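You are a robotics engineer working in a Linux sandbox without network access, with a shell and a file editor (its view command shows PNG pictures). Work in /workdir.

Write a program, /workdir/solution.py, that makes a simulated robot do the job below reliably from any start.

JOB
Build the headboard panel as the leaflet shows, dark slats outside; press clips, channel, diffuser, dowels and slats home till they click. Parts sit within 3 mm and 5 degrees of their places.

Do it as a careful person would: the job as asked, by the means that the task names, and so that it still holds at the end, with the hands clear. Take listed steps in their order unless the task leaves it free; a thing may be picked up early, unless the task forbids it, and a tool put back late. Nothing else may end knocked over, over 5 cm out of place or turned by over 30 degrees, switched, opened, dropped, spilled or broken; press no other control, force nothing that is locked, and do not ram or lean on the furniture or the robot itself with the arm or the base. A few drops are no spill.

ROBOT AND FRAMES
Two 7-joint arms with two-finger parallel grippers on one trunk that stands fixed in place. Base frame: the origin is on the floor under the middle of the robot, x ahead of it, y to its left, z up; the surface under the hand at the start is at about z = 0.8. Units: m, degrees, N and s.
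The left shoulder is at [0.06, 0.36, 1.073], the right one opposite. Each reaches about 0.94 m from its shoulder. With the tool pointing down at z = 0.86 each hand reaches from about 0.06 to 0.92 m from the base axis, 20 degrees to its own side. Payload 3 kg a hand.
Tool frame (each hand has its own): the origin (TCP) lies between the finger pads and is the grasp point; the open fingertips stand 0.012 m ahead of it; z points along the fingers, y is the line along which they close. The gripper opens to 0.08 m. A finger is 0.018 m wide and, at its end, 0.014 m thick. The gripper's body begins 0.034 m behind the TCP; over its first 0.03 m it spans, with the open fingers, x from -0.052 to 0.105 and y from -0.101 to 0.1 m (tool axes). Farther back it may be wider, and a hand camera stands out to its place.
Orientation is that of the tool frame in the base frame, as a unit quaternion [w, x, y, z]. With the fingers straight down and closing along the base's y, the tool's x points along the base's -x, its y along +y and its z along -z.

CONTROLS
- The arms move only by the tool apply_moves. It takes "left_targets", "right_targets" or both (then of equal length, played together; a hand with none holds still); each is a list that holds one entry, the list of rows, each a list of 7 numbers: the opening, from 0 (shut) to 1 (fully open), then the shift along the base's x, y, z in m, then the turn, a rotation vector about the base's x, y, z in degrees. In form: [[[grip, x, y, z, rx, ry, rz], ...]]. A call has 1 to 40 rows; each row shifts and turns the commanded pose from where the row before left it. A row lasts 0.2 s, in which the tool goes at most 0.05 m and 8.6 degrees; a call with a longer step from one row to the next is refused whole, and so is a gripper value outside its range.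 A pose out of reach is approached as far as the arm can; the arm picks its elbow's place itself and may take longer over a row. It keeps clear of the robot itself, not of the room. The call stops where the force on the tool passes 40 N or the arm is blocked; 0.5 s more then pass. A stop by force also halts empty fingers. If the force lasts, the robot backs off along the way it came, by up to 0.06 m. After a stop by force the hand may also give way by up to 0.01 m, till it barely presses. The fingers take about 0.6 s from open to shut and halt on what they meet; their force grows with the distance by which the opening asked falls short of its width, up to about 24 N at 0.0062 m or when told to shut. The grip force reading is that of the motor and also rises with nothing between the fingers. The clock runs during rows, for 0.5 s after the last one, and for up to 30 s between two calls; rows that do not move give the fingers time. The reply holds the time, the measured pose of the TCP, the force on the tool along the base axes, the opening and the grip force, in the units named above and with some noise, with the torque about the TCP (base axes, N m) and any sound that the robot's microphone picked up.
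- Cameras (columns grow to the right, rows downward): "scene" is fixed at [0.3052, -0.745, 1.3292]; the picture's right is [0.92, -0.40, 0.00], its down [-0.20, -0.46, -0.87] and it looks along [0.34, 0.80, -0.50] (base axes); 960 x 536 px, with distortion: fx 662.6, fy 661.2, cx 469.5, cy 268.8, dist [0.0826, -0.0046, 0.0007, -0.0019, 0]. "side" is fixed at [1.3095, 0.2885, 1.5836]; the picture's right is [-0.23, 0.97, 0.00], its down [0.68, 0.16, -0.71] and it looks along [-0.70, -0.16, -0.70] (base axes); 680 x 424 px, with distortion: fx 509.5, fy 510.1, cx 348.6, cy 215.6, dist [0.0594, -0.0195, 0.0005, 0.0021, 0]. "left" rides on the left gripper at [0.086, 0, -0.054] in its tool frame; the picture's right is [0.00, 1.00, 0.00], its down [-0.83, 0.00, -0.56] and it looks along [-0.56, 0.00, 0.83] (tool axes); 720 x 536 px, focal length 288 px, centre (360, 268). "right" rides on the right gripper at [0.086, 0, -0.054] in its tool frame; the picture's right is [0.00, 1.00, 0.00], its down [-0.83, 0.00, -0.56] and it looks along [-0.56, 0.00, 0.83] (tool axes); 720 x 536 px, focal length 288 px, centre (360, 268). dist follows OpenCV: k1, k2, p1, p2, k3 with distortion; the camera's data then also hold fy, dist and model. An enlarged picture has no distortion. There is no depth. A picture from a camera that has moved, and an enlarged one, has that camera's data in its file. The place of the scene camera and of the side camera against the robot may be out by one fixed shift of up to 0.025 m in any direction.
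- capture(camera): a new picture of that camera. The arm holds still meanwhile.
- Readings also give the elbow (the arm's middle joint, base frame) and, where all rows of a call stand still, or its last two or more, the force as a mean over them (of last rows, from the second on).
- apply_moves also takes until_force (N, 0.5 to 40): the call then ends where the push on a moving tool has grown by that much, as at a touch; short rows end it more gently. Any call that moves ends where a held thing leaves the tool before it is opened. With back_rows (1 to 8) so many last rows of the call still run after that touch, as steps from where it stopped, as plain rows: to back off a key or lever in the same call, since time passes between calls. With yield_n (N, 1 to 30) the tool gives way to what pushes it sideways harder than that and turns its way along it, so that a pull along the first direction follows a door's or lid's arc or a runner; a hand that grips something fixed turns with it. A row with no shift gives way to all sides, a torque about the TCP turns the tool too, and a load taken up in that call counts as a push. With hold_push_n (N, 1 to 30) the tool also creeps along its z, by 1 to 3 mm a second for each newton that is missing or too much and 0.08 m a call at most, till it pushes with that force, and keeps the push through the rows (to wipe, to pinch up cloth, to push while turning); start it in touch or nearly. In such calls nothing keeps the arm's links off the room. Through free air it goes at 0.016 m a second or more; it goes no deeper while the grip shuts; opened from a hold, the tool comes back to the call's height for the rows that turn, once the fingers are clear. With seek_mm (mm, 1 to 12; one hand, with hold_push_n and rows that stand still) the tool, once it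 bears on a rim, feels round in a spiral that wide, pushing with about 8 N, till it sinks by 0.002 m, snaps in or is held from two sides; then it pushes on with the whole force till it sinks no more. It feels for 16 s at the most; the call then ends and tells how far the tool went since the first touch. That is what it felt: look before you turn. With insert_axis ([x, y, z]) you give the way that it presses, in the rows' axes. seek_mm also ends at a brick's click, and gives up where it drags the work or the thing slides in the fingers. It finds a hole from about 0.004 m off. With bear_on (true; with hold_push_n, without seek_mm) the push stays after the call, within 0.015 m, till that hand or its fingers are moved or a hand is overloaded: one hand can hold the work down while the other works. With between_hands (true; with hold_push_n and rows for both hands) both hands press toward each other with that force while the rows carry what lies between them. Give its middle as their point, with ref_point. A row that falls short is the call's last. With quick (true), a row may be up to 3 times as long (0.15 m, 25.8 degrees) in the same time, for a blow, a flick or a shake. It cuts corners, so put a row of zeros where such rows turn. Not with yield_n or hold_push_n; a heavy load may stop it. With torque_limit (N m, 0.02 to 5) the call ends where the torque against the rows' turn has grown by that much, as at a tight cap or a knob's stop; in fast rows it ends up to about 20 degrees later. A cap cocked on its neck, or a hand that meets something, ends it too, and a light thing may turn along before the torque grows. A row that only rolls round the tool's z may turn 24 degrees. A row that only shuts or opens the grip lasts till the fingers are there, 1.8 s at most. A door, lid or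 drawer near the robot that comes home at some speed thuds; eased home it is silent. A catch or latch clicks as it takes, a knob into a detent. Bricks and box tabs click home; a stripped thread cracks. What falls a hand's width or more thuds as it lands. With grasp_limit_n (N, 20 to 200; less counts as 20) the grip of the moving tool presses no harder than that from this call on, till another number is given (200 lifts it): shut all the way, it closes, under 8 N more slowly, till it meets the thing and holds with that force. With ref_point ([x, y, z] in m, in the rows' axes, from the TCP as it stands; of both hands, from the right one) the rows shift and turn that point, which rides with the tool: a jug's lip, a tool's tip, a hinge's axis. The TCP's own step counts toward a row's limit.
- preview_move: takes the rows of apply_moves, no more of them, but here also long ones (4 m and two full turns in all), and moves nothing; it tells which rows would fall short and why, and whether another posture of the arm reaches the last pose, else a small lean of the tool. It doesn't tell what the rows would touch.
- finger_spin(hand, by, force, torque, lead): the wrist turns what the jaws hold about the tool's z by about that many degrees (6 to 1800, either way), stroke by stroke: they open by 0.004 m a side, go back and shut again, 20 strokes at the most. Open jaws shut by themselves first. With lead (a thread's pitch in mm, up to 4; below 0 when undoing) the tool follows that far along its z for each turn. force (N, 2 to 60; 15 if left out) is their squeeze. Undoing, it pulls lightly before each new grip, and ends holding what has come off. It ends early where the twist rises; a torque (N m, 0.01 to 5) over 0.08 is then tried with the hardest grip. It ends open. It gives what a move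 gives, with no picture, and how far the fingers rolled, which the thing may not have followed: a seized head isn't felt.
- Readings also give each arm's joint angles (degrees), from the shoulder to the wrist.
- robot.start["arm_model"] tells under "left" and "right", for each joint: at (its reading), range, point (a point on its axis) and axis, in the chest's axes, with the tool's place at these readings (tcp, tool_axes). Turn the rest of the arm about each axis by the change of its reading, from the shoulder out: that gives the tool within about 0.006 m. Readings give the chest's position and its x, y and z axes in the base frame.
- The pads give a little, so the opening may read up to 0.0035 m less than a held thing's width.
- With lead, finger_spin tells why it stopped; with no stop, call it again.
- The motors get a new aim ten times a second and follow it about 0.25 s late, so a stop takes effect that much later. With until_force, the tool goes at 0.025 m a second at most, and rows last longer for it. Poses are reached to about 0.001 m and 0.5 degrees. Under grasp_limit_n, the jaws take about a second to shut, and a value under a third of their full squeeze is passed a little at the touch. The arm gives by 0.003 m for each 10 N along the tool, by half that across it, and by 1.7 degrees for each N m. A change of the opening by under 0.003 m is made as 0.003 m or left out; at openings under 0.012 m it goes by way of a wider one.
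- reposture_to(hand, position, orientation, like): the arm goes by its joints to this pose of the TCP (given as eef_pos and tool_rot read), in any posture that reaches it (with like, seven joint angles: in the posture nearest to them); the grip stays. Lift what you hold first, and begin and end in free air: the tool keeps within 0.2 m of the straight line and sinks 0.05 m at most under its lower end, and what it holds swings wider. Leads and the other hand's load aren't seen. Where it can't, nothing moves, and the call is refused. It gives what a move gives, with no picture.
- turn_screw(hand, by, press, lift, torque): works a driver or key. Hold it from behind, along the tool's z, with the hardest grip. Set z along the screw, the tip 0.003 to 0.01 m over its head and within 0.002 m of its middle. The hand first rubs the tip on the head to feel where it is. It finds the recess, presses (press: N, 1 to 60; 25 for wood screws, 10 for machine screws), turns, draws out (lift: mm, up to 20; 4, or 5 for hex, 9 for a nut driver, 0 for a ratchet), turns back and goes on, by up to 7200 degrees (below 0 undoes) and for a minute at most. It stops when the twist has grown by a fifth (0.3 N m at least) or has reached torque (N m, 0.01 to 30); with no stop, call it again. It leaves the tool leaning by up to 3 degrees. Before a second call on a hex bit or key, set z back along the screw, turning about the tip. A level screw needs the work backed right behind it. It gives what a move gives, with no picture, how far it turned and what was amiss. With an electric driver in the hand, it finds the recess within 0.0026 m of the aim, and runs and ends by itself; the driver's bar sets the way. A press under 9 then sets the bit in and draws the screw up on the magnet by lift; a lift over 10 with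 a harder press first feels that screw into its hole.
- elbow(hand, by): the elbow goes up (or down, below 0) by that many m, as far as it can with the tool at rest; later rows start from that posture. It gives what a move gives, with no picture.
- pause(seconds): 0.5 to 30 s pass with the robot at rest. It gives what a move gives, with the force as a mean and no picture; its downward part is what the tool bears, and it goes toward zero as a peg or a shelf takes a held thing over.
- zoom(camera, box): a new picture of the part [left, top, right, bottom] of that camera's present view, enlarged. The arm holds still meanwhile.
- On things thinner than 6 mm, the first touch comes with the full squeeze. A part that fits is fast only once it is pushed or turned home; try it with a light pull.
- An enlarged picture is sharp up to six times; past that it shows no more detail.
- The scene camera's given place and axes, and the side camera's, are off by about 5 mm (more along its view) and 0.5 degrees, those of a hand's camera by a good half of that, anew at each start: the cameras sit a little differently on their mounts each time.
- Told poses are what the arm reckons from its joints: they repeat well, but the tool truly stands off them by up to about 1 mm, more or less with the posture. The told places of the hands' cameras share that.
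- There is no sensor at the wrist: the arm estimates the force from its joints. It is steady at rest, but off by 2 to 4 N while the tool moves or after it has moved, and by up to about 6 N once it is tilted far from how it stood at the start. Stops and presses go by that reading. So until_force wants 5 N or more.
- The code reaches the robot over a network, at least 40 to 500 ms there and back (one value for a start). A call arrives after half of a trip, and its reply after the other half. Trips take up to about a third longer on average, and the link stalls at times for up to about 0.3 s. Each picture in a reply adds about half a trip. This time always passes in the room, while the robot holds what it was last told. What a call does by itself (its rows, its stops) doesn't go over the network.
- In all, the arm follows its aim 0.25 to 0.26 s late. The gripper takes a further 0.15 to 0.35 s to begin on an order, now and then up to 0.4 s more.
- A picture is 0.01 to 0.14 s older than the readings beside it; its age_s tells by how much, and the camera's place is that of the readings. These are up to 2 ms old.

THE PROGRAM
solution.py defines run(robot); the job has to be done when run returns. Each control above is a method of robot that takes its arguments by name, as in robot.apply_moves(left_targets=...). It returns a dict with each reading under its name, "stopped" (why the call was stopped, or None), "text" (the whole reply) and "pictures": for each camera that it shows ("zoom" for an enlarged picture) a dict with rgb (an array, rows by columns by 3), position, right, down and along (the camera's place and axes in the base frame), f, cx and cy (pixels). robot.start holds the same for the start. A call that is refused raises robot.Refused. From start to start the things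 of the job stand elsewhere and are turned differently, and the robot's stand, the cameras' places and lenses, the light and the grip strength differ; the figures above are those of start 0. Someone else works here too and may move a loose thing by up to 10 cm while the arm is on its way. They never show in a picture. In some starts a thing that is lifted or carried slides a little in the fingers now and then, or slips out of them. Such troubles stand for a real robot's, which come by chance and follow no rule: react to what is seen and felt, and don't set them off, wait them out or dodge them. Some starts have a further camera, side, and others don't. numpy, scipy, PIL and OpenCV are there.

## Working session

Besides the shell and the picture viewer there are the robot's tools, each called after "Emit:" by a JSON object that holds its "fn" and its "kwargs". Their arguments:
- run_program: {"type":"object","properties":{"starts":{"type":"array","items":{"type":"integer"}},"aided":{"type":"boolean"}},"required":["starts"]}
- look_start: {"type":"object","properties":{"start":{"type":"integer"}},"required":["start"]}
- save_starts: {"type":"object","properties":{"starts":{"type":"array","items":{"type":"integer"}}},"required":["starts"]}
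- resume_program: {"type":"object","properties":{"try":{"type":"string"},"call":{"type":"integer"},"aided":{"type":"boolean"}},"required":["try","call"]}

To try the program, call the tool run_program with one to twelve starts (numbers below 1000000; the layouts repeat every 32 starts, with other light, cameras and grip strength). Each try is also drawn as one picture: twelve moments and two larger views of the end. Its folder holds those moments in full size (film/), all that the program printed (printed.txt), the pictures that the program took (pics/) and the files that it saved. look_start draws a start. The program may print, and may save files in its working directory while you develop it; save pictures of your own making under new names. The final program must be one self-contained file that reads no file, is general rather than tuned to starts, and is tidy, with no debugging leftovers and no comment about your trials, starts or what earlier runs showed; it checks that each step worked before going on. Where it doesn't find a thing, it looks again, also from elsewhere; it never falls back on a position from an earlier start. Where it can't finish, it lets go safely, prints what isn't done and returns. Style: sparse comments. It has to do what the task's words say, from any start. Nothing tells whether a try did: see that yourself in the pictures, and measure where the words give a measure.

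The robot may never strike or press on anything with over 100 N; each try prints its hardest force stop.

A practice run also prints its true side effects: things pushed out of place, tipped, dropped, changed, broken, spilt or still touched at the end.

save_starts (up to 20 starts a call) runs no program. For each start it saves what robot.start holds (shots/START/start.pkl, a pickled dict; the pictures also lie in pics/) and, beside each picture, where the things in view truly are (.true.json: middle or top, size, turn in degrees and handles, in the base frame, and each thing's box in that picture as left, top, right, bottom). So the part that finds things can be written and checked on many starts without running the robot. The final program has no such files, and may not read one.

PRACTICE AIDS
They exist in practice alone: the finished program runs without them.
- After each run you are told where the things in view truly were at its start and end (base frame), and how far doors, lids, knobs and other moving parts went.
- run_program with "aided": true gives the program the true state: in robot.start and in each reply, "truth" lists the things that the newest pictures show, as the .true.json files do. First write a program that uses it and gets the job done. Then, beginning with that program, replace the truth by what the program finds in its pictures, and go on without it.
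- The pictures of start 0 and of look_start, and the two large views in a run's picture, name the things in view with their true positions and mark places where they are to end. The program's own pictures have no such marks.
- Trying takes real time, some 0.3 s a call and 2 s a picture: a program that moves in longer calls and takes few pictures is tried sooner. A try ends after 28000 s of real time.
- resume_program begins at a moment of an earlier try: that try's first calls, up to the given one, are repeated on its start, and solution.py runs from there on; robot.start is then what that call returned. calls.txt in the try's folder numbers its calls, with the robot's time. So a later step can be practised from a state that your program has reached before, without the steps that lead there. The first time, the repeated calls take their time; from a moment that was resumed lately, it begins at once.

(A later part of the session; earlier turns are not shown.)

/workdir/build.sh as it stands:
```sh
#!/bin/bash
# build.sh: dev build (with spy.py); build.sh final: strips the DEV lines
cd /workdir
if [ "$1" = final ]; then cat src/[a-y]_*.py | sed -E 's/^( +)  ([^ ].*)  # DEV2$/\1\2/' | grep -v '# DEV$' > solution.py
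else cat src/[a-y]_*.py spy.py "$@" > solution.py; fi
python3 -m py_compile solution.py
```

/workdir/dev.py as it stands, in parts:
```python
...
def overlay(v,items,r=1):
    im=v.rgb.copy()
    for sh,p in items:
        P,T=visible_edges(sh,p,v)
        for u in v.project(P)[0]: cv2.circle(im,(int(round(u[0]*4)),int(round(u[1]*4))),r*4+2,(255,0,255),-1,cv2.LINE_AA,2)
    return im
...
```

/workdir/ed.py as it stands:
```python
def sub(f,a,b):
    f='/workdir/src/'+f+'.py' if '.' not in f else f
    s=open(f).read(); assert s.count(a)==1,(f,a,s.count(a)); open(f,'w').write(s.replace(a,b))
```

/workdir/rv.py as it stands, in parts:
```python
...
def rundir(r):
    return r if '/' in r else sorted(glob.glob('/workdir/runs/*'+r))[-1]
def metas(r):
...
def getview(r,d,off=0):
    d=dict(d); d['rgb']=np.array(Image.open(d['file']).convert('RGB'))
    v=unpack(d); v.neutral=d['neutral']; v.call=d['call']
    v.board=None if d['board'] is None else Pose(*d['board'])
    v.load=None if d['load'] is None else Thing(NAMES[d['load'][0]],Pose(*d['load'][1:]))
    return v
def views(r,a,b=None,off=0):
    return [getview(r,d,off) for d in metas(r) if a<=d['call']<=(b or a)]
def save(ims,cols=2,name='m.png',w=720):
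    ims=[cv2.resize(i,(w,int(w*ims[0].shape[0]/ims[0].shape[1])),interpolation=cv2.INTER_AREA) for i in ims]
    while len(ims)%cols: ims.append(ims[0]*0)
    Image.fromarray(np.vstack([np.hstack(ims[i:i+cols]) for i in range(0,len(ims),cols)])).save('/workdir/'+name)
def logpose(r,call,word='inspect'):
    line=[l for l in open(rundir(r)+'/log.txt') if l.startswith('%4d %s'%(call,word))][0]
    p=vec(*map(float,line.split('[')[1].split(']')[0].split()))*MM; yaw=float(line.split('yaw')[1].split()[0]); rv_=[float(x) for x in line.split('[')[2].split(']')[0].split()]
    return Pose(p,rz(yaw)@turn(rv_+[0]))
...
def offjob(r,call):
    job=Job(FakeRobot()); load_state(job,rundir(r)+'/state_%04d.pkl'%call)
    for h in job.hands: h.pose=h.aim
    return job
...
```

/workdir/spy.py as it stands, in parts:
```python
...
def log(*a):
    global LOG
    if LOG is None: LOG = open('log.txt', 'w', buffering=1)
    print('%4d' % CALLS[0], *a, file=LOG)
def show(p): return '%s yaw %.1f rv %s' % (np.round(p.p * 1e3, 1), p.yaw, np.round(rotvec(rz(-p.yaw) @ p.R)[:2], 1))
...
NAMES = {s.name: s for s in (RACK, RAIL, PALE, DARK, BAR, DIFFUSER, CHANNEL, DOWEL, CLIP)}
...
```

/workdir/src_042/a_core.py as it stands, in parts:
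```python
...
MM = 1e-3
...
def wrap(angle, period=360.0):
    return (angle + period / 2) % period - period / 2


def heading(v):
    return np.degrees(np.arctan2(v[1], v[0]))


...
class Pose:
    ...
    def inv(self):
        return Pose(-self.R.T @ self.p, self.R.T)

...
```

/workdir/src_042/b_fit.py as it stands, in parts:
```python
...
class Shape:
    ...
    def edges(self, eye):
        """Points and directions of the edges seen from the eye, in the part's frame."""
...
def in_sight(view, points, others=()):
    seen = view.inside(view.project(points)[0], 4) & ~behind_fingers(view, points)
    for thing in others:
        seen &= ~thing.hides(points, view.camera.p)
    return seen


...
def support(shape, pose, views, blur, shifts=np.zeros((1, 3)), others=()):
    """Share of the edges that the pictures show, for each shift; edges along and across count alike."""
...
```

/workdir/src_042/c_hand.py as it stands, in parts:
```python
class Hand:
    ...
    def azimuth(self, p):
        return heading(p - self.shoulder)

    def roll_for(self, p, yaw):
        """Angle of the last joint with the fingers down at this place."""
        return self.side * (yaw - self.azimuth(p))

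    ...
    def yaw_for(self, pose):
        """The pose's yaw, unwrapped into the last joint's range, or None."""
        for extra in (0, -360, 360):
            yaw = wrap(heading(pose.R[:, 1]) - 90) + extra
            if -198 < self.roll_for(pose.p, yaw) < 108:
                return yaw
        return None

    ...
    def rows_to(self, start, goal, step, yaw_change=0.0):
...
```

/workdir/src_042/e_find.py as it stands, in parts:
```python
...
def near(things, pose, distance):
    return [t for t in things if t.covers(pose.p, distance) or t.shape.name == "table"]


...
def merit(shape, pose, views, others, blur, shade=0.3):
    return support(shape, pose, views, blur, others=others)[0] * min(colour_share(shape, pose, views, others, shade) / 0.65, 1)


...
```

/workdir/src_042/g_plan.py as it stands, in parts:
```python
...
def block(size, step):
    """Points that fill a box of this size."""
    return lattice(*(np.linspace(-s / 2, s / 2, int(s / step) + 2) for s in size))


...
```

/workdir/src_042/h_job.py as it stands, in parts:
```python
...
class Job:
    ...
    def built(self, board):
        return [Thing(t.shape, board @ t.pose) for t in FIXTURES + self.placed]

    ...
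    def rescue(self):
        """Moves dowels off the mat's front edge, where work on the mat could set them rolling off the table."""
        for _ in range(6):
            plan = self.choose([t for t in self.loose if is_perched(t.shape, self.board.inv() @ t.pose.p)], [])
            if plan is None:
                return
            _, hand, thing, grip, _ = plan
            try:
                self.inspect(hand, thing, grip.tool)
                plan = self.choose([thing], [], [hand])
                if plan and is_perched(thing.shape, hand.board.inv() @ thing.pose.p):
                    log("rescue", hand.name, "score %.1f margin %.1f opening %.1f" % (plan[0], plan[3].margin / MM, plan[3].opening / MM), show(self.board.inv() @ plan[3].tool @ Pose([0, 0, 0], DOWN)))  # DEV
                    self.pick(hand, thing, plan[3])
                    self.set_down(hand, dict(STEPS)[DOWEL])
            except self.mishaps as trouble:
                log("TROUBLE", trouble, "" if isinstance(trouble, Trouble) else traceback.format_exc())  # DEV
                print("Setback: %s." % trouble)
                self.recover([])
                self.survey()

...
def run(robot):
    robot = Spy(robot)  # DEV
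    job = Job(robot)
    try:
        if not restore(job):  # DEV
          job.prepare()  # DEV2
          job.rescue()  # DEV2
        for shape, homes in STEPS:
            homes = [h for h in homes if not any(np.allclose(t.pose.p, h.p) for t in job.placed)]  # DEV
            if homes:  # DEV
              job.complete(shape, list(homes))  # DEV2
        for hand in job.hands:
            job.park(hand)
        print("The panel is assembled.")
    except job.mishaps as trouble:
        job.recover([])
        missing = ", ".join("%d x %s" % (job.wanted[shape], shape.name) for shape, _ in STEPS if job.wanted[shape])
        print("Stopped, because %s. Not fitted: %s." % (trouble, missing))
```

```bash
cd /workdir; for s in 24 25 26 27 29 30 31; do echo == $s; grep -B3 -A0 TROUBLE runs/042_start$s/log.txt | grep -v survey | cut -c1-190; done
```

```text
== 24
 654 placed dowel gaps [-0.   0.1 -0.4 -0.1 -0.2 -0.4] worth 0.74 felt True
 654 --- advance dowel 2 cpu 95
 660 inspect left dowel [-160.5   74.3  -22. ] yaw 85.4 rv [0. 0.] moved 1.0 worth 0.80 last 0.42
 660 TROUBLE the dowel is not where it was 
== 25
 345 inspect left dowel [-56. 451. -22.] yaw 120.4 rv [-0.  0.] moved 0.5 worth 0.88 last 0.86
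 345 plan left dowel direct score 11.7 margin 4.0 opening 20.0 [-62.  461.4 -13.1] yaw -59.6 rv [ 0. -0.]
 348 picked left dowel width 8.5 of 10.0 off [ 0.2  0.1 -1.7]
 353 TROUBLE the left arm was stopped: stopped in row 3 (left hand): the held thing left the tool; the commanded pose is now the measured one 
== 26
 134 inspect right clip [ -92.2 -184.7  -10.5] yaw 131.1 rv [-0. -0.] moved 1.1 worth 0.93 last 0.93
 134 plan right clip direct score 11.8 margin 5.0 opening 32.6 [ -92.2 -184.7   -2.1] yaw -48.9 rv [-0.  0.]
 137 picked right clip width 22.4 of 22.6 off [-0.1 -0.4 -1.2]
 139 TROUBLE the right arm was stopped: stopped in row 4 (right hand): the held thing left the tool; the commanded pose is now the measured one 
== 27
 527 --- advance dowel 4 cpu 77
 533 inspect left dowel [-76.3 196.3 -13. ] yaw 160.7 rv [-0. -0.] moved 1.2 worth 0.89 last 0.85
 533 plan left dowel direct score 11.2 margin 4.0 opening 20.0 [-65.  192.3  -4.1] yaw 160.7 rv [-0. -0.]
 536 TROUBLE something is in the way of the fingers at the dowel 
== 29
 382 placed dowel gaps [ 0.  -0.  -0.4 -0.1 -0.  -0.4] worth 0.74 felt True
 382 --- advance dowel 7 cpu 87
 387 inspect right dowel [-143.1   51.   -11.6] yaw 6.8 rv [0. 0.] moved 1.5 worth 0.89 last 0.56
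 387 TROUBLE the dowel is not where it was 
--
 757 placed dowel gaps [-0.1  0.2  0.7 -0.2  0.1  0.7] worth 0.78 felt True
 757 --- advance dowel 1 cpu 188
 762 inspect left dowel [-142.4   51.5  -13.5] yaw 6.8 rv [-0. -0.] moved 1.1 worth 0.86 last 0.45
 762 TROUBLE the dowel is not where it was 
--
 795 --- advance dowel 1 cpu 214
 799 inspect left dowel [-142.5   51.3  -13.5] yaw 6.9 rv [0. 0.] moved 0.9 worth 0.86 last 0.55
 799 TROUBLE the dowel is not where it was 
--
 870 --- advance dowel 1 cpu 278
 874 inspect left dowel [-142.    51.3  -13.5] yaw 6.9 rv [-0.  0.] moved 1.1 worth 0.87 last 0.49
 874 TROUBLE the dowel is not where it was 
== 30
 130 inspect right rail [  -1.  -345.    -6.5] yaw -0.1 rv [0. 0.] moved 0.6 worth 0.93 last 0.92
 130 plan right rail direct score 8.5 margin 4.8 opening 32.0 [ -31. -345.   10.] yaw -0.1 rv [0. 0.]
 133 picked right rail width 21.5 of 22.0 off [ 0.4 -0.4 -0.6]
 136 TROUBLE the rail has slipped out 
--
 600 inspect left dowel [-58.9 390.4 -12.6] yaw 81.0 rv [ 0. -0.] moved 0.9 worth 0.85 last 0.81
 600 plan left dowel direct score 16.6 margin 4.0 opening 20.0 [-60.7 378.5  -3.7] yaw 81.0 rv [-0. -0.]
 605 picked left dowel width 8.6 of 10.0 off [-0.4 -0.3 -0.5]
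 607 TROUBLE the left arm was stopped: stopped in row 4 (left hand): the held thing left the tool; the commanded pose is now the measured one 
== 31
  96 rescue left score 6.9 margin 3.9 opening 20.0 [-170.6  131.3  -13.2] yaw -13.2 rv [0. 0.]
 100 picked left dowel width 8.9 of 10.0 off [-0.1  0.4 -0.4]
 102 set down left dowel [-75. 165. -13.] yaw 180.0 rv [180.   0.] tilt 26
 103 TROUBLE the left arm was stopped: stopped in row 6 (left hand): the held thing left the tool; the commanded pose is now the measured one 
--
 352 inspect right channel [  35.7 -184.6  -10.2] yaw 0.0 rv [0. 0.] moved 0.5 worth 0.87 last 0.94
 352 plan right channel direct score 12.0 margin 5.0 opening 28.0 [  20.7 -184.6   -1.3] yaw 0.0 rv [0. 0.]
 355 picked right channel width 17.0 of 18.0 off [-0.   0.1 -0.5]
 357 TROUBLE the right arm was stopped: stopped in row 4 (right hand): the held thing left the tool; the commanded pose is now the measured one 
```

```bash
cd /workdir; grep -E "survey|inspect .* dowel|TROUBLE|rescue|set down" runs/042_start29/log.txt | sed -E "s/\('(rack|rail|pale slat|dark slat|diode bar|diffuser|channel|clip)[^)]*\),? ?//g" | cut -c1-330
```

```text
  74 survey [('dowel', -144, 51, -13, 0.86), ('dowel', -144, 307, -13, 0.84), ('dowel', -143, 108, -13, 0.83), ('dowel', 13, 291, -13, 0.8), ('dowel', -146, 211, -13, 0.79), ('dowel', 33, 472, -22, 0.76), ('dowel', -156, 255, -15, 0.75), ('dowel', 103, 443, -18, 0.72), ]
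  78 inspect left dowel [-154.7  254.4  -15.7] yaw 16.6 rv [  4.  -31.1] moved 1.2 worth 0.91 last 0.90
  78 rescue left score 6.0 margin 3.6 opening 20.0 [-147.6  256.5   -0.9] yaw -163.4 rv [-0.  31.1]
  83 set down left dowel [-45. 315. -13.] yaw -180.0 rv [-180.    0.] tilt -0
 127 set down right rail [ 0.4 -0.4 12.4] yaw 89.9 rv [-0.  0.] tilt -0
 209 set down right clip [-119.5 -179.7   -9.2] yaw 180.0 rv [0. 0.] tilt 0
 336 inspect left dowel [-45.1 313.7 -12.9] yaw 180.0 rv [-0. -0.] moved 1.3 worth 0.90 last 0.89
 387 inspect right dowel [-143.1   51.   -11.6] yaw 6.8 rv [0. 0.] moved 1.5 worth 0.89 last 0.56
 387 TROUBLE the dowel is not where it was 
 420 survey [('dowel', -143, 307, -13, 0.84), ('dowel', -142, 108, -13, 0.82), ('dowel', -146, 212, -13, 0.8), ('dowel', 13, 292, -13, 0.8), ('dowel', 33, 472, -22, 0.75), ('dowel', 102, 443, -18, 0.72), ('dowel', -143, 51, -13, 0.69)]
 424 inspect right dowel [-145.2  210.8  -11.6] yaw 26.1 rv [ 0. -0.] moved 1.7 worth 0.91 last 0.88
 479 inspect left dowel [ 33.5 471.9 -22.2] yaw 104.3 rv [-0.  0.] moved 0.6 worth 0.87 last 0.86
 533 inspect left dowel [102.3 442.5 -17.2] yaw 102.1 rv [-2.5 20.1] moved 0.7 worth 0.90 last 0.87
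 583 inspect left dowel [ 13.6 291.4 -13.2] yaw 171.1 rv [-0. -0.] moved 0.7 worth 0.91 last 0.89
 635 inspect left dowel [-143.   307.3  -13.2] yaw 91.8 rv [-0.  0.] moved 0.6 worth 0.92 last 0.90
 640 set down left dowel [-58.8 316.  -13.2] yaw 90.0 rv [180.  -0.] tilt 0
 651 inspect left dowel [-58.7 316.6 -13.2] yaw 90.0 rv [-0.  0.] moved 0.7 worth 0.91 last 0.72
 696 inspect left dowel [-142.   108.3  -13.2] yaw 95.1 rv [0. 0.] moved 0.4 worth 0.91 last 0.88
 701 set down left dowel [-14.   90.9   4.8] yaw 90.0 rv [180.  -0.] tilt 0
 713 inspect right dowel [-14.1  90.6   6.1] yaw 85.4 rv [-0. -0.] moved 1.3 worth 0.93 last 0.91
 762 inspect left dowel [-142.4   51.5  -13.5] yaw 6.8 rv [-0. -0.] moved 1.1 worth 0.86 last 0.45
 762 TROUBLE the dowel is not where it was 
 795 survey [('dowel', -143, 51, -13, 0.69)]
 799 inspect left dowel [-142.5   51.3  -13.5] yaw 6.9 rv [0. 0.] moved 0.9 worth 0.86 last 0.55
 799 TROUBLE the dowel is not where it was 
 832 survey [('dowel', -143, 51, -13, 0.7)]
 836 inspect left dowel [-142.5   51.3  -13.5] yaw 6.8 rv [-0.  0.] moved 0.9 worth 0.88 last 0.66
 870 survey [('dowel', -143, 51, -13, 0.68)]
 874 inspect left dowel [-142.    51.3  -13.5] yaw 6.9 rv [-0.  0.] moved 1.1 worth 0.87 last 0.49
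 874 TROUBLE the dowel is not where it was 
 919 survey [('dowel', -143, 50, -14, 0.63)]
 923 inspect left dowel [-142.5   51.3  -13.5] yaw 6.8 rv [0. 0.] moved 1.3 worth 0.85 last 0.78
```

```bash
cd /workdir; sed -n '/^ 832/,/^ 96/p' runs/042_start29/log.txt | grep -v survey | cut -c1-200 | head -24; python3 - <<'EOF'
from rv import *
ims=[]
for r,a in (('042_start29',387),('042_start29',762),('042_start24',660),('042_start27',533)):
    for v in views(r,a-2,a): ims.append(v.rgb)
save(ims,4,w=480)
EOF
```

```text
 832 --- advance dowel 1 cpu 245
 836 inspect left dowel [-142.5   51.3  -13.5] yaw 6.8 rv [-0.  0.] moved 0.9 worth 0.88 last 0.66
 836 --- advance dowel 1 cpu 249
 836 slide left dowel [-142.5   51.3  -13.5] yaw 6.8 rv [-0.  0.] by [5.  0.6 0. ] at [-0.  -0.  17.4]
 840    slid [ 4.1 -0.  -0.1] [-3.8 -0.6  6.6]
 845 board right  [-0.4  0.  -0. ] yaw 0.01 q 0.63
 859 board left  [-0.  -0.   0.1] yaw 0.02 q 0.68
 870 --- advance dowel 1 cpu 278
 874 inspect left dowel [-142.    51.3  -13.5] yaw 6.9 rv [-0.  0.] moved 1.1 worth 0.87 last 0.49
 874 TROUBLE the dowel is not where it was 
 882 board right  [ 0.   0.1 -0.2] yaw -0.02 q 0.66
 902 board left  [ 0.2 -0.3  0.1] yaw 0.01 q 0.71
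 919 --- advance dowel 1 cpu 307
 923 inspect left dowel [-142.5   51.3  -13.5] yaw 6.8 rv [0. 0.] moved 1.3 worth 0.85 last 0.78
 923 plan left dowel direct score 8.8 margin 4.0 opening 20.0 [-156.4   49.6   -4.6] yaw 6.8 rv [0. 0.]
 927 picked left dowel width 8.4 of 10.0 off [-0.2  0.6 -0.3]
 933 held left dowel [-14.   -0.    8.7] -> [-13.8  -0.1   7.9] turn [ 0.  -0.1  0.4] worth 0.74
 937 offer [-0.   0.4 -0.3] q 0.95
 949 held right dowel [-0.  -0.  15.5] -> [ 0.8 -0.1 14.8] turn [0.3 0.1 0. ] worth 0.81
 949 board right  [-0.5  0.1  0.7] yaw -0.02 q 0.61
 952    hover [-0.2 -0.2 14.5] F [0.2 2.3 0.6] w 8.7 snaps 11 
 953    touch [-0.1 -0.1  5.4] F [ 0.7  2.3 -2.3] w 8.7 snaps 11 stopped in row 8 (right hand): the force on the tool changed
 954    push 13 [-0.   0.1  4.6] F [-2.2 -1.8 12.6] w 8.7 snaps 11 
 955    push 18 [-0.1 -0.   0.8] F [-2.7 -1.6 16.3] w 8.7 snaps 12 
```

View /workdir/m.png

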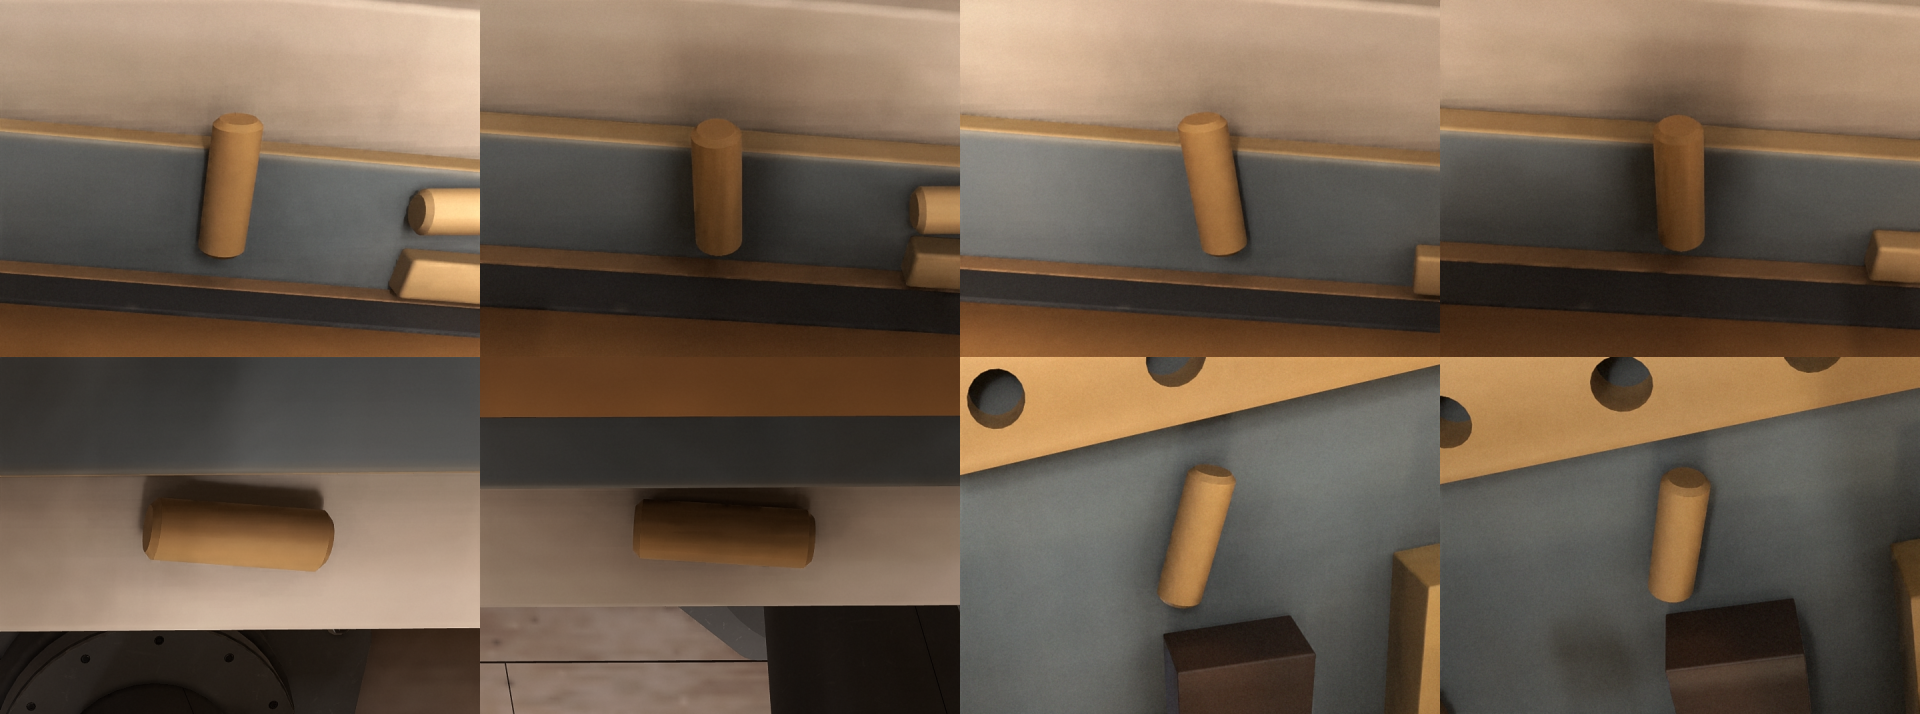

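```bash
cd /workdir; grep -E "survey|inspect .* dark|inspect .* pale" runs/042_start27/log.txt | sed -E "s/\('(rail|diode bar|diffuser|channel|clip|dowel)[^)]*\),? ?//g" | cut -c1-330; python3 - <<'EOF'
from rv import *
job=offjob('042_start27',527)
for t in job.loose: print(t.shape.name, show(job.board.inv()@t.pose), round(t.worth,2))
ims=[]
for v in views('042_start27',531,533): ims.append(overlay(v,[(t.shape,t.pose) for t in job.loose if t.shape.long]))
save(ims,2)
EOF
```

```text
  74 survey [('rack', -116, 279, -13, 0.95), ('pale slat', 34, 255, -9, 0.94), ('pale slat', 48, 471, -12, 0.89), ('dark slat', 43, 167, -9, 0.93), ('dark slat', 34, 320, -9, 0.89), ]
 569 survey [('rack', -115, 280, -13, 0.95), ('pale slat', 35, 255, -9, 0.94), ('pale slat', 48, 471, -13, 0.89), ('dark slat', 45, 197, -9, 0.93), ('dark slat', 34, 320, -9, 0.88), ]
 845 inspect left pale slat [ 34.4 255.2  -9. ] yaw -0.0 rv [-0.  0.] moved 0.3 worth 0.95 last 0.94
 873 inspect left pale slat [ 47.4 472.  -12.4] yaw 62.7 rv [-4.4  3.6] moved 0.9 worth 0.93 last 0.94
 903 inspect left dark slat [ 34.3 320.1 -10.3] yaw -0.1 rv [ 0.3 -0.4] moved 1.3 worth 0.91 last 0.92
 932 inspect left dark slat [ 44.4 197.5  -8.8] yaw 176.6 rv [-0. -0.] moved 0.6 worth 0.92 last 0.91
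rack [-115.6  279.4  -13. ] yaw 90.1 rv [0. 0.] 0.95
pale slat [ 34.3 254.9  -9.1] yaw -0.0 rv [0. 0.] 0.94
pale slat [ 47.7 471.2 -12.3] yaw 62.6 rv [-2.2  3.6] 0.89
dark slat [ 42.7 166.9  -9. ] yaw 177.2 rv [-0. -0.] 0.93
dark slat [ 34.1 319.8  -9. ] yaw 0.1 rv [-0.  0.] 0.89
dowel [-76.  195.1 -13. ] yaw 160.3 rv [-0.  0.] 0.83
dowel [-141.   370.7  -13. ] yaw 57.1 rv [0. 0.] 0.83
dowel [-171.3  115.9  -22. ] yaw 124.8 rv [0. 0.] 0.8
dowel [-77.8 436.4 -22. ] yaw 7.0 rv [0. 0.] 0.75
```

View /workdir/m.png

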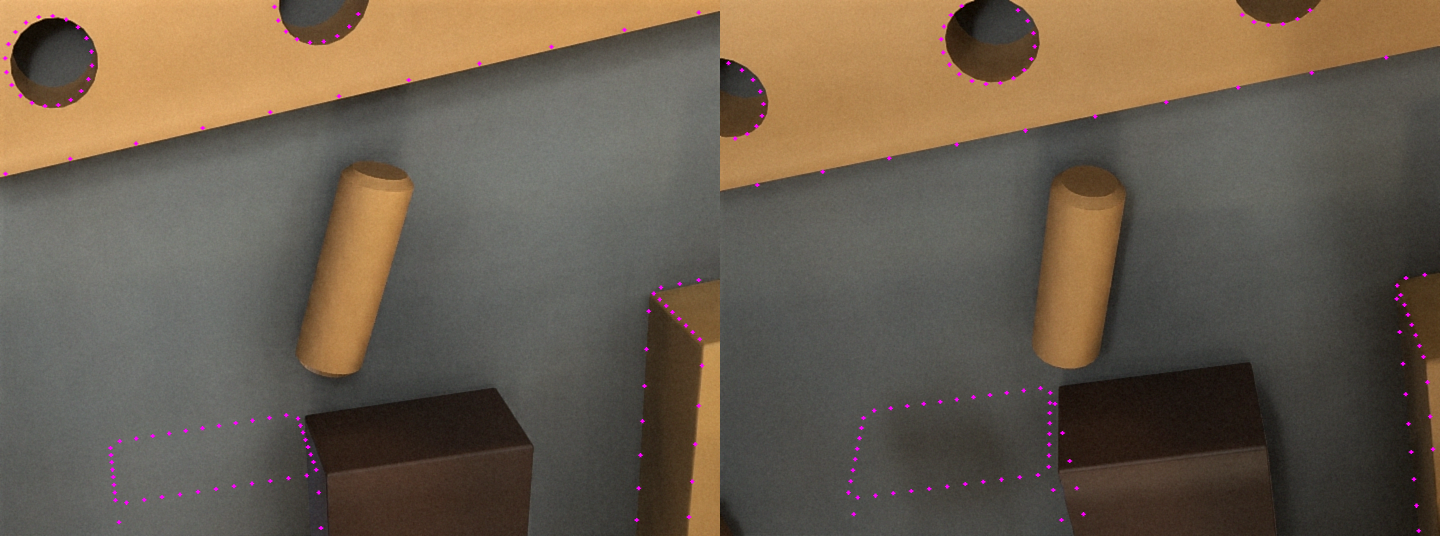

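```bash
cd /workdir; cat > e1.py <<'EOF'
from ed import sub
sub('c_hand','''        """The pose's yaw, unwrapped into the last joint's range, or None."""
        for extra in (0, -360, 360):
            yaw = wrap(heading(pose.R[:, 1]) - 90) + extra
            if -198 < self.roll_for(pose.p, yaw) < 108:
                return yaw
        return None
''','''        """The pose's yaw, unwrapped so that the last joint is as near the middle of its range as it can be."""
        middle = self.azimuth(pose.p) - 45 * self.side
        return middle + wrap(heading(pose.R[:, 1]) - 90 - middle)
''')
sub('c_hand','''limit and self.yaw_for(pose) is not None''','''limit and -198 < self.roll_for(pose.p, self.yaw_for(pose)) < 108''')
sub('c_hand','''            change = 0.0 if new_yaw is None or abs(new_yaw - yaw) < 30 else new_yaw - yaw
            rows += self.rows_to(start, goal, step, change)
            start, yaw = goal, yaw if new_yaw is None else new_yaw
''','''            rows += self.rows_to(start, goal, step, 0.0 if abs(new_yaw - yaw) < 30 else new_yaw - yaw)
            start, yaw = goal, new_yaw
''')
sub('h_job','''merit(shape, thing.pose, views[1:], others, 0.6 * MM) < 0.65''','''merit(shape, thing.pose, views[1:], others, 0.6 * MM, 1.2) < 0.65''')
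sub('h_job','''merit(shape, thing.pose, views[1:], others, 0.6 * MM)))  # DEV''','''merit(shape, thing.pose, views[1:], others, 0.6 * MM, 1.2)))  # DEV''')
sub('h_job','''        self.mishaps = (Trouble, robot.Refused, ValueError, ArithmeticError)
''','')
EOF
python3 e1.py; sed -i 's/except self.mishaps/except Exception/; s/except job.mishaps/except Exception/' src/h_job.py edge.py; grep -n "mishaps\|except " src/*.py; ./build.sh
cat > tg.py <<'EOF'
from rv import *
import re
# the 'gone' test with both shades, on all inspections of some runs
for r in sys.argv[1:]:
    L=[l for l in open(rundir(r)+'/log.txt')]
    M=metas(r)
    for i,l in enumerate(L):
        if ' inspect ' not in l or 'last' not in l: continue
        last=float(l.split('last')[1]); worth=float(l.split('worth')[1].split()[0])
        if last>0.8*worth: continue
        call=int(l[:4]); name=l.split('inspect')[1].split('[')[0].strip().split(' ',1)[1]
        v=getview(r,[d for d in M if d['call']==call][0])
        job_board=Pose(*[d for d in M if d['hand']=='left' and d['board'] is not None][0]['board'])
        pose=job_board@logpose(r,call)
        print(r,call,name,'worth',worth,'last',last,'shade.3 %.2f shade1.2 %.2f'%tuple(merit(NAMES[name],pose,[v],[],.6*MM,s) for s in (.3,1.2)),'TROUBLE' in L[i+1])
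EOF
python3 tg.py $(ls runs | grep -E "^(031|032|042)_") 2>&1 | tail -50
```

```text
src/h_job.py:59:                except Trouble:
src/h_job.py:614:            except Exception as trouble:
src/h_job.py:636:                except Exception:
src/h_job.py:652:            except Exception as trouble:
src/h_job.py:696:    except Exception as trouble:
031_start207 697 dowel worth 0.86 last 0.55 shade.3 0.41 shade1.2 0.42 True
031_start207 938 dowel worth 0.55 last 0.0 shade.3 0.19 shade1.2 0.21 True
032_start225 237 channel worth 0.43 last 0.34 shade.3 0.35 shade1.2 0.35 True
032_start225 463 diffuser worth 0.9 last 0.52 shade.3 0.51 shade1.2 0.91 True
032_start225 500 diffuser worth 0.91 last 0.69 shade.3 0.68 shade1.2 0.92 False
032_start225 600 diffuser worth 0.87 last 0.68 shade.3 0.68 shade1.2 0.86 False
032_start225 698 diffuser worth 0.84 last 0.66 shade.3 0.65 shade1.2 0.87 False
032_start232 905 dowel worth 0.84 last 0.63 shade.3 0.63 shade1.2 0.85 False
032_start237 739 diffuser worth 0.76 last 0.4 shade.3 0.41 shade1.2 0.93 True
042_start24 181 clip worth 0.69 last 0.52 shade.3 0.44 shade1.2 0.44 False
042_start24 660 dowel worth 0.8 last 0.42 shade.3 0.42 shade1.2 0.47 True
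042_start24 774 dowel worth 0.68 last 0.49 shade.3 0.49 shade1.2 0.58 False
042_start29 387 dowel worth 0.89 last 0.56 shade.3 0.56 shade1.2 0.63 True
042_start29 651 dowel worth 0.91 last 0.72 shade.3 0.71 shade1.2 0.85 False
042_start29 762 dowel worth 0.86 last 0.45 shade.3 0.46 shade1.2 0.56 True
042_start29 799 dowel worth 0.86 last 0.55 shade.3 0.55 shade1.2 0.66 True
042_start29 836 dowel worth 0.88 last 0.66 shade.3 0.66 shade1.2 0.78 False
042_start29 874 dowel worth 0.87 last 0.49 shade.3 0.50 shade1.2 0.62 True
042_start30 234 clip worth 0.71 last 0.54 shade.3 0.30 shade1.2 0.30 False
```

```bash
cd /workdir; sed -i "s/'shade.3 %.2f shade1.2 %.2f'%tuple(merit(NAMES\[name\],pose,\[v\],\[\],.6\*MM,s) for s in (.3,1.2))/'support %.2f colour %.2f'%(support(NAMES[name],pose,[v],.6*MM)[0],colour_share(NAMES[name],pose,[v],[],1.2))/" tg.py; python3 tg.py $(ls runs | grep -E "^(024|031|032|042)_") 2>&1 | tail -50; sed -n '/^def support/,/^def fit_pose/p' src/b_fit.py; python3 - <<'EOF'
from rv import *
ims=[]
for r,a in (('031_start207',697),('031_start207',938),('042_start24',774),('042_start24',181)):
    for v in views(r,a-2,a): ims.append(v.rgb)
save(ims,4,w=400)
EOF
```

```text
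024_start160 185 clip worth 0.79 last 0.62 support 0.53 colour 0.40 False
031_start207 697 dowel worth 0.86 last 0.55 support 0.42 colour 0.73 True
031_start207 938 dowel worth 0.55 last 0.0 support 0.21 colour 0.65 True
032_start225 237 channel worth 0.43 last 0.34 support 0.37 colour 0.62 True
032_start225 463 diffuser worth 0.9 last 0.52 support 0.91 colour 0.83 True
032_start225 500 diffuser worth 0.91 last 0.69 support 0.92 colour 0.86 False
032_start225 600 diffuser worth 0.87 last 0.68 support 0.86 colour 0.79 False
032_start225 698 diffuser worth 0.84 last 0.66 support 0.87 colour 0.84 False
032_start232 905 dowel worth 0.84 last 0.63 support 0.85 colour 0.68 False
032_start237 739 diffuser worth 0.76 last 0.4 support 0.93 colour 0.76 True
042_start24 181 clip worth 0.69 last 0.52 support 0.79 colour 0.36 False
042_start24 660 dowel worth 0.8 last 0.42 support 0.86 colour 0.36 True
042_start24 774 dowel worth 0.68 last 0.49 support 0.85 colour 0.44 False
042_start29 387 dowel worth 0.89 last 0.56 support 0.84 colour 0.49 True
042_start29 651 dowel worth 0.91 last 0.72 support 0.89 colour 0.62 False
042_start29 762 dowel worth 0.86 last 0.45 support 0.85 colour 0.42 True
042_start29 799 dowel worth 0.86 last 0.55 support 0.83 colour 0.52 True
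042_start29 836 dowel worth 0.88 last 0.66 support 0.86 colour 0.59 False
042_start29 874 dowel worth 0.87 last 0.49 support 0.84 colour 0.48 True
042_start30 234 clip worth 0.71 last 0.54 support 0.56 colour 0.34 False
def support(shape, pose, views, blur, shifts=np.zeros((1, 3)), others=()):
    """Share of the edges that the pictures show, for each shift; edges along and across count alike."""
    sums, counts = np.zeros((2, len(shifts))), np.zeros((2, 1))
    for view in views:
        points, along = visible_edges(shape, pose, view, others)
        if len(points) < 5:
            continue
        uv, depth = view.project(points)
        du, dv = (view.project(points + 0.1 * MM * along)[0] - uv).T
        layer = np.round(np.arctan2(du, -dv) / (np.pi / 8)).astype(int) % 8
        u, v = np.round(view.project(points + shifts[:, None])[0]).astype(int).T
        found = view.strokes(blur * view.f / np.median(depth))[layer[:, None], v.clip(0, HEIGHT - 1), u.clip(0, WIDTH - 1)]
        lengthwise = abs(along @ pose.R[:, 0]) > 0.999
        sums += [found[lengthwise].sum(0), found[~lengthwise].sum(0)]
        counts += [[lengthwise.sum()], [(~lengthwise).sum()]]
    return (sums / (counts + 2)).mean(0) / 255


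def fit_pose(shape, pose, views, reaches=(3, 1.5, 0.8, 0.5), slack=(20, 20, 20, 20, 20, 20), others=()):
```

View /workdir/m.png

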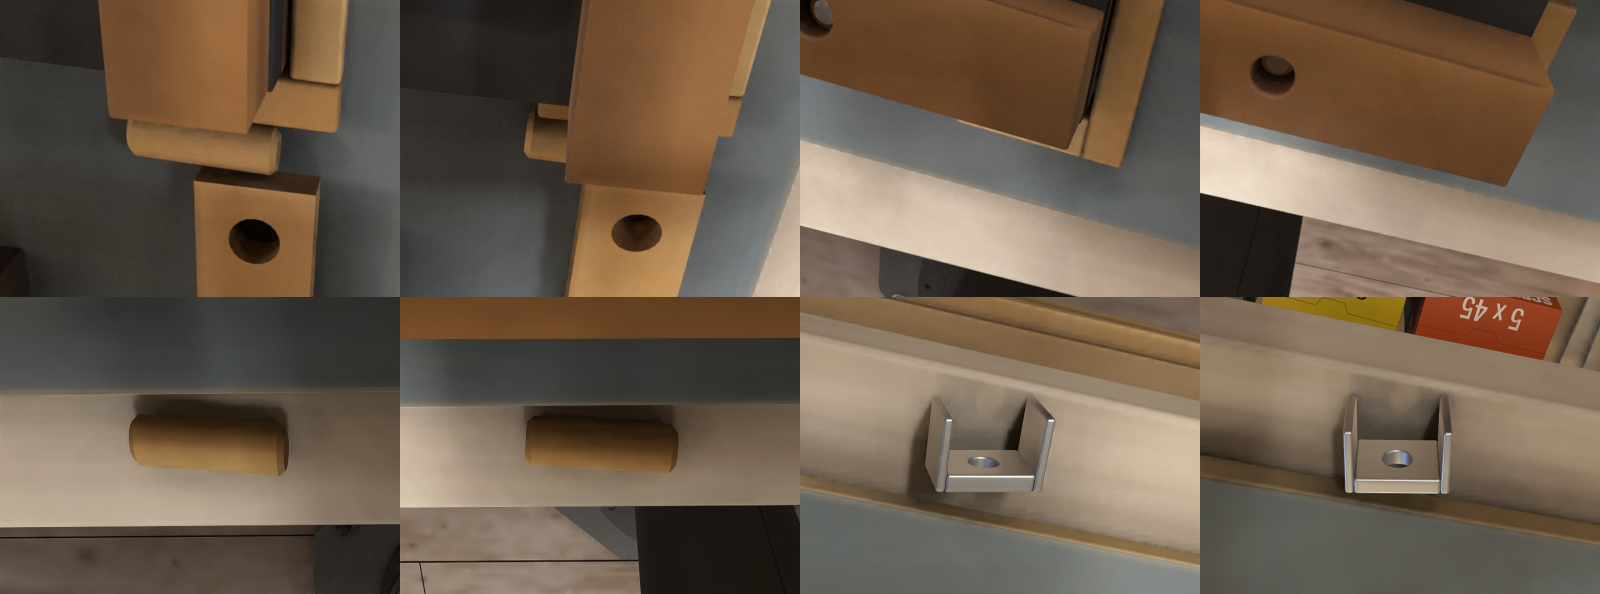

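```bash
cd /workdir; cat > e1.py <<'EOF'
from ed import sub
sub('h_job','''        gone = in_view and merit(shape, thing.pose, views[1:], others, 0.6 * MM, 1.2) < 0.65 * thing.worth
        if gone or thing.worth < (0.6 if shape.long else 0.53) or is_jig''','''        edges = [support(shape, thing.pose, [view], 0.6 * MM, others=others)[0] for view in views]
        log("   edges", np.round(edges, 2).tolist(), in_view)  # DEV
        gone = in_view and edges[1] < 0.65 * max(edges[0], thing.worth)
        faint = thing.worth < (0.6 if shape.long else 0.53) and min(edges) < 0.75
        if gone or faint or is_jig''')
sub('h_job','''"moved %.1f worth %.2f last %.2f" % (np.linalg.norm(before.p - thing.pose.p) / MM, thing.worth, merit(shape, thing.pose, views[1:], others, 0.6 * MM, 1.2)))''','''"moved %.1f worth %.2f" % (np.linalg.norm(before.p - thing.pose.p) / MM, thing.worth))''')
EOF
python3 e1.py; ./build.sh; cat > tg.py <<'EOF'
from rv import *
# edge support in both close views, on all inspections of some runs (exact frames: refit in the views)
import collections
for r in sys.argv[1:]:
    L=[l for l in open(rundir(r)+'/log.txt')]
    M=metas(r); states=sorted(int(f[-8:-4]) for f in glob.glob(rundir(r)+'/state_*.pkl'))
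    out=[]
    for i,l in enumerate(L):
        if ' inspect ' not in l: continue
        worth=float(l.split('worth')[1].split()[0])
        call=int(l[:4]); name=l.split('inspect')[1].split('[')[0].strip().split(' ',1)[1]
        if not [s for s in states if s<=call]: continue
        job=offjob(r,max(s for s in states if s<call))
        V=[getview(r,d) for d in [d for d in M if d['call']<=call][-2:]]
        pose=job.board@logpose(r,call); shape=NAMES[name]
        others=near([t for t in job.built(V[1].board)+job.loose if np.linalg.norm(t.pose.p-pose.p)>.009],pose,shape.size[0]/2+.03)
        e=[support(shape,pose,[v],.6*MM,others=others)[0] for v in V]
        iv=in_sight(V[1],pose@block(.6*shape.size,5*MM),others).mean()>.5
        if e[1]<.8*max(e[0],worth) or 'TROUBLE' in L[i+1]: print(r,call,name,'worth',worth,np.round(e,2),'ratio %.2f'%(e[1]/max(e[0],worth)),'in view',iv,'TROUBLE' in L[i+1])
EOF
time python3 tg.py $(ls runs | grep -E "^(031|042)_") 022_start102 022_start108 024_start166 2>&1 | tail -50
```

```text
Traceback (most recent call last):
  File "/workdir/tg.py", line 19, in <module>
    if e[1]<.8*max(e[0],worth) or 'TROUBLE' in L[i+1]: print(r,call,name,'worth',worth,np.round(e,2),'ratio %.2f'%(e[1]/max(e[0],worth)),'in view',iv,'TROUBLE' in L[i+1])
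                                               ~^^^^^
IndexError: list index out of range
real	0m11.130s
user	0m10.020s
sys	0m0.908s
```

```bash
cd /workdir; sed -i "s/    L=\[l for l in open(rundir(r)+'\/log.txt')\]/    L=[l for l in open(rundir(r)+'\/log.txt')]+['']/" tg.py; time python3 tg.py $(ls runs | grep -E "^(031|042)_") 2>&1 | tail -50
```

```text
031_start207 697 dowel worth 0.86 [0.83 0.68] ratio 0.79 in view False True
031_start207 938 dowel worth 0.55 [0.28 0.15] ratio 0.26 in view False True
042_start24 660 dowel worth 0.8 [0.84 0.86] ratio 1.02 in view True True
Traceback (most recent call last):
  File "/workdir/tg.py", line 13, in <module>
    job=offjob(r,max(s for s in states if s<call))
                 ~~~^^^^^^^^^^^^^^^^^^^^^^^^^^^^^
ValueError: max() iterable argument is empty
real	0m28.247s
user	0m25.663s
sys	0m2.255s
```

```bash
cd /workdir; sed -i "s/if s<=call\]: continue/if s<call]: continue/" tg.py; grep -B1 "not where" runs/02[0124]_*/log.txt | grep inspect | cut -c1-160; time python3 tg.py $(ls runs | grep -E "^042_start(2[5-9]|3)") $(grep -l "not where" runs/02[0124]_*/log.txt | cut -d/ -f2) 2>&1 | tail -50
```

```text
runs/020_start64/log.txt- 176 inspect right clip [-164.8 -131.5  -19.3] yaw -154.0 rv [25.5 86.9] moved 0.2 worth 0.67 last 0.48
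runs/020_start64/log.txt- 213 inspect left clip [-165.5 -131.6  -18.9] yaw 153.9 rv [-15.3  88.5] moved 0.7 worth 0.64 last 0.50
runs/020_start66/log.txt-1018 inspect right dowel [ 24.5 -47.7  11.2] yaw 91.3 rv [78.  56.9] moved 7.8 worth 0.23 last 0.17
runs/020_start71/log.txt- 105 inspect right rail [  38.2 -336.1   -6.9] yaw 177.1 rv [ 0. -0.] moved 0.3 worth 0.44 last 0.00
runs/021_start70/log.txt- 259 inspect right diffuser [  35.1 -289.   -12.1] yaw -0.0 rv [ 0. -0.] moved 1.2 worth 0.02 last 0.03
runs/021_start70/log.txt- 296 inspect right diffuser [  35.3 -288.8  -12.1] yaw -0.1 rv [ 0. -0.] moved 0.9 worth 0.08 last 0.14
runs/021_start70/log.txt- 467 inspect right diffuser [  35.3 -288.8  -12.1] yaw -0.1 rv [-0.  0.] moved 0.9 worth 0.08 last 0.12
runs/021_start70/log.txt- 505 inspect right diffuser [-167.7 -161.8   30.1] yaw 89.9 rv [ 2.4 -1.3] moved 6.4 worth 0.12 last 0.25
runs/021_start72/log.txt- 236 inspect left channel [-145.9  210.1   33.3] yaw 90.1 rv [-0.3  0.3] moved 1.9 worth 0.25 last 0.44
runs/022_start100/log.txt- 103 inspect right rail [   0.1 -400.2   -7.1] yaw 0.0 rv [-0.  0.] moved 0.1 worth 0.39 last 0.00
runs/022_start108/log.txt- 459 inspect left dowel [-78.9 383.1 -13. ] yaw 15.5 rv [-0. -0.] moved 0.8 worth 0.37 last 0.00
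runs/022_start128/log.txt- 107 inspect right rail [  -1.2 -400.4   -7.7] yaw -0.0 rv [0. 0.] moved 0.9 worth 0.34 last 0.00
runs/022_start128/log.txt- 738 inspect left dowel [-65.8 385.4  -3.4] yaw 138.1 rv [102.9  39.4] moved 13.5 worth 0.21 last 0.16
runs/022_start99/log.txt- 970 inspect left dowel [-128.2  107.3    1. ] yaw 88.3 rv [ 1.1 -3. ] moved 1.4 worth 0.35 last 0.00
042_start29 387 dowel worth 0.89 [0.86 0.84] ratio 0.94 in view True True
042_start29 762 dowel worth 0.86 [0.83 0.85] ratio 0.99 in view True True
042_start29 799 dowel worth 0.86 [0.83 0.83] ratio 0.97 in view True True
042_start29 874 dowel worth 0.87 [0.84 0.84] ratio 0.97 in view True True
042_start30 234 clip worth 0.71 [0.56 0.57] ratio 0.80 in view True False
020_start64 176 clip worth 0.67 [0.4  0.46] ratio 0.68 in view True True
020_start64 213 clip worth 0.64 [0.58 0.66] ratio 1.03 in view True True
020_start64 250 clip worth 0.79 [0.35 0.36] ratio 0.46 in view True False
020_start66 932 dowel worth 0.82 [0.18 0.22] ratio 0.27 in view True False
020_start66 1018 dowel worth 0.23 [0.12 0.18] ratio 0.78 in view True True
020_start71 105 rail worth 0.44 [0.91 0.29] ratio 0.32 in view True True
021_start70 259 diffuser worth 0.02 [0.91 0.94] ratio 1.03 in view True True
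021_start70 296 diffuser worth 0.08 [0.81 0.93] ratio 1.15 in view True True
021_start70 467 diffuser worth 0.08 [0.86 0.94] ratio 1.09 in view True True
021_start70 505 diffuser worth 0.12 [0.1  0.61] ratio 5.11 in view True True
021_start72 236 channel worth 0.25 [0.21 0.44] ratio 1.76 in view True True
022_start100 103 rail worth 0.39 [0.92 0.07] ratio 0.08 in view True True
022_start108 459 dowel worth 0.37 [0.86 0.1 ] ratio 0.11 in view True True
022_start128 107 rail worth 0.34 [0.91 0.11] ratio 0.12 in view True True
022_start128 220 clip worth 0.83 [0.38 0.36] ratio 0.44 in view True False
022_start128 738 dowel worth 0.21 [0.36 0.32] ratio 0.88 in view True True
022_start99 970 dowel worth 0.35 [0.41 0.47] ratio 1.14 in view False True
real	0m46.274s
user	0m41.918s
sys	0m3.650s
```

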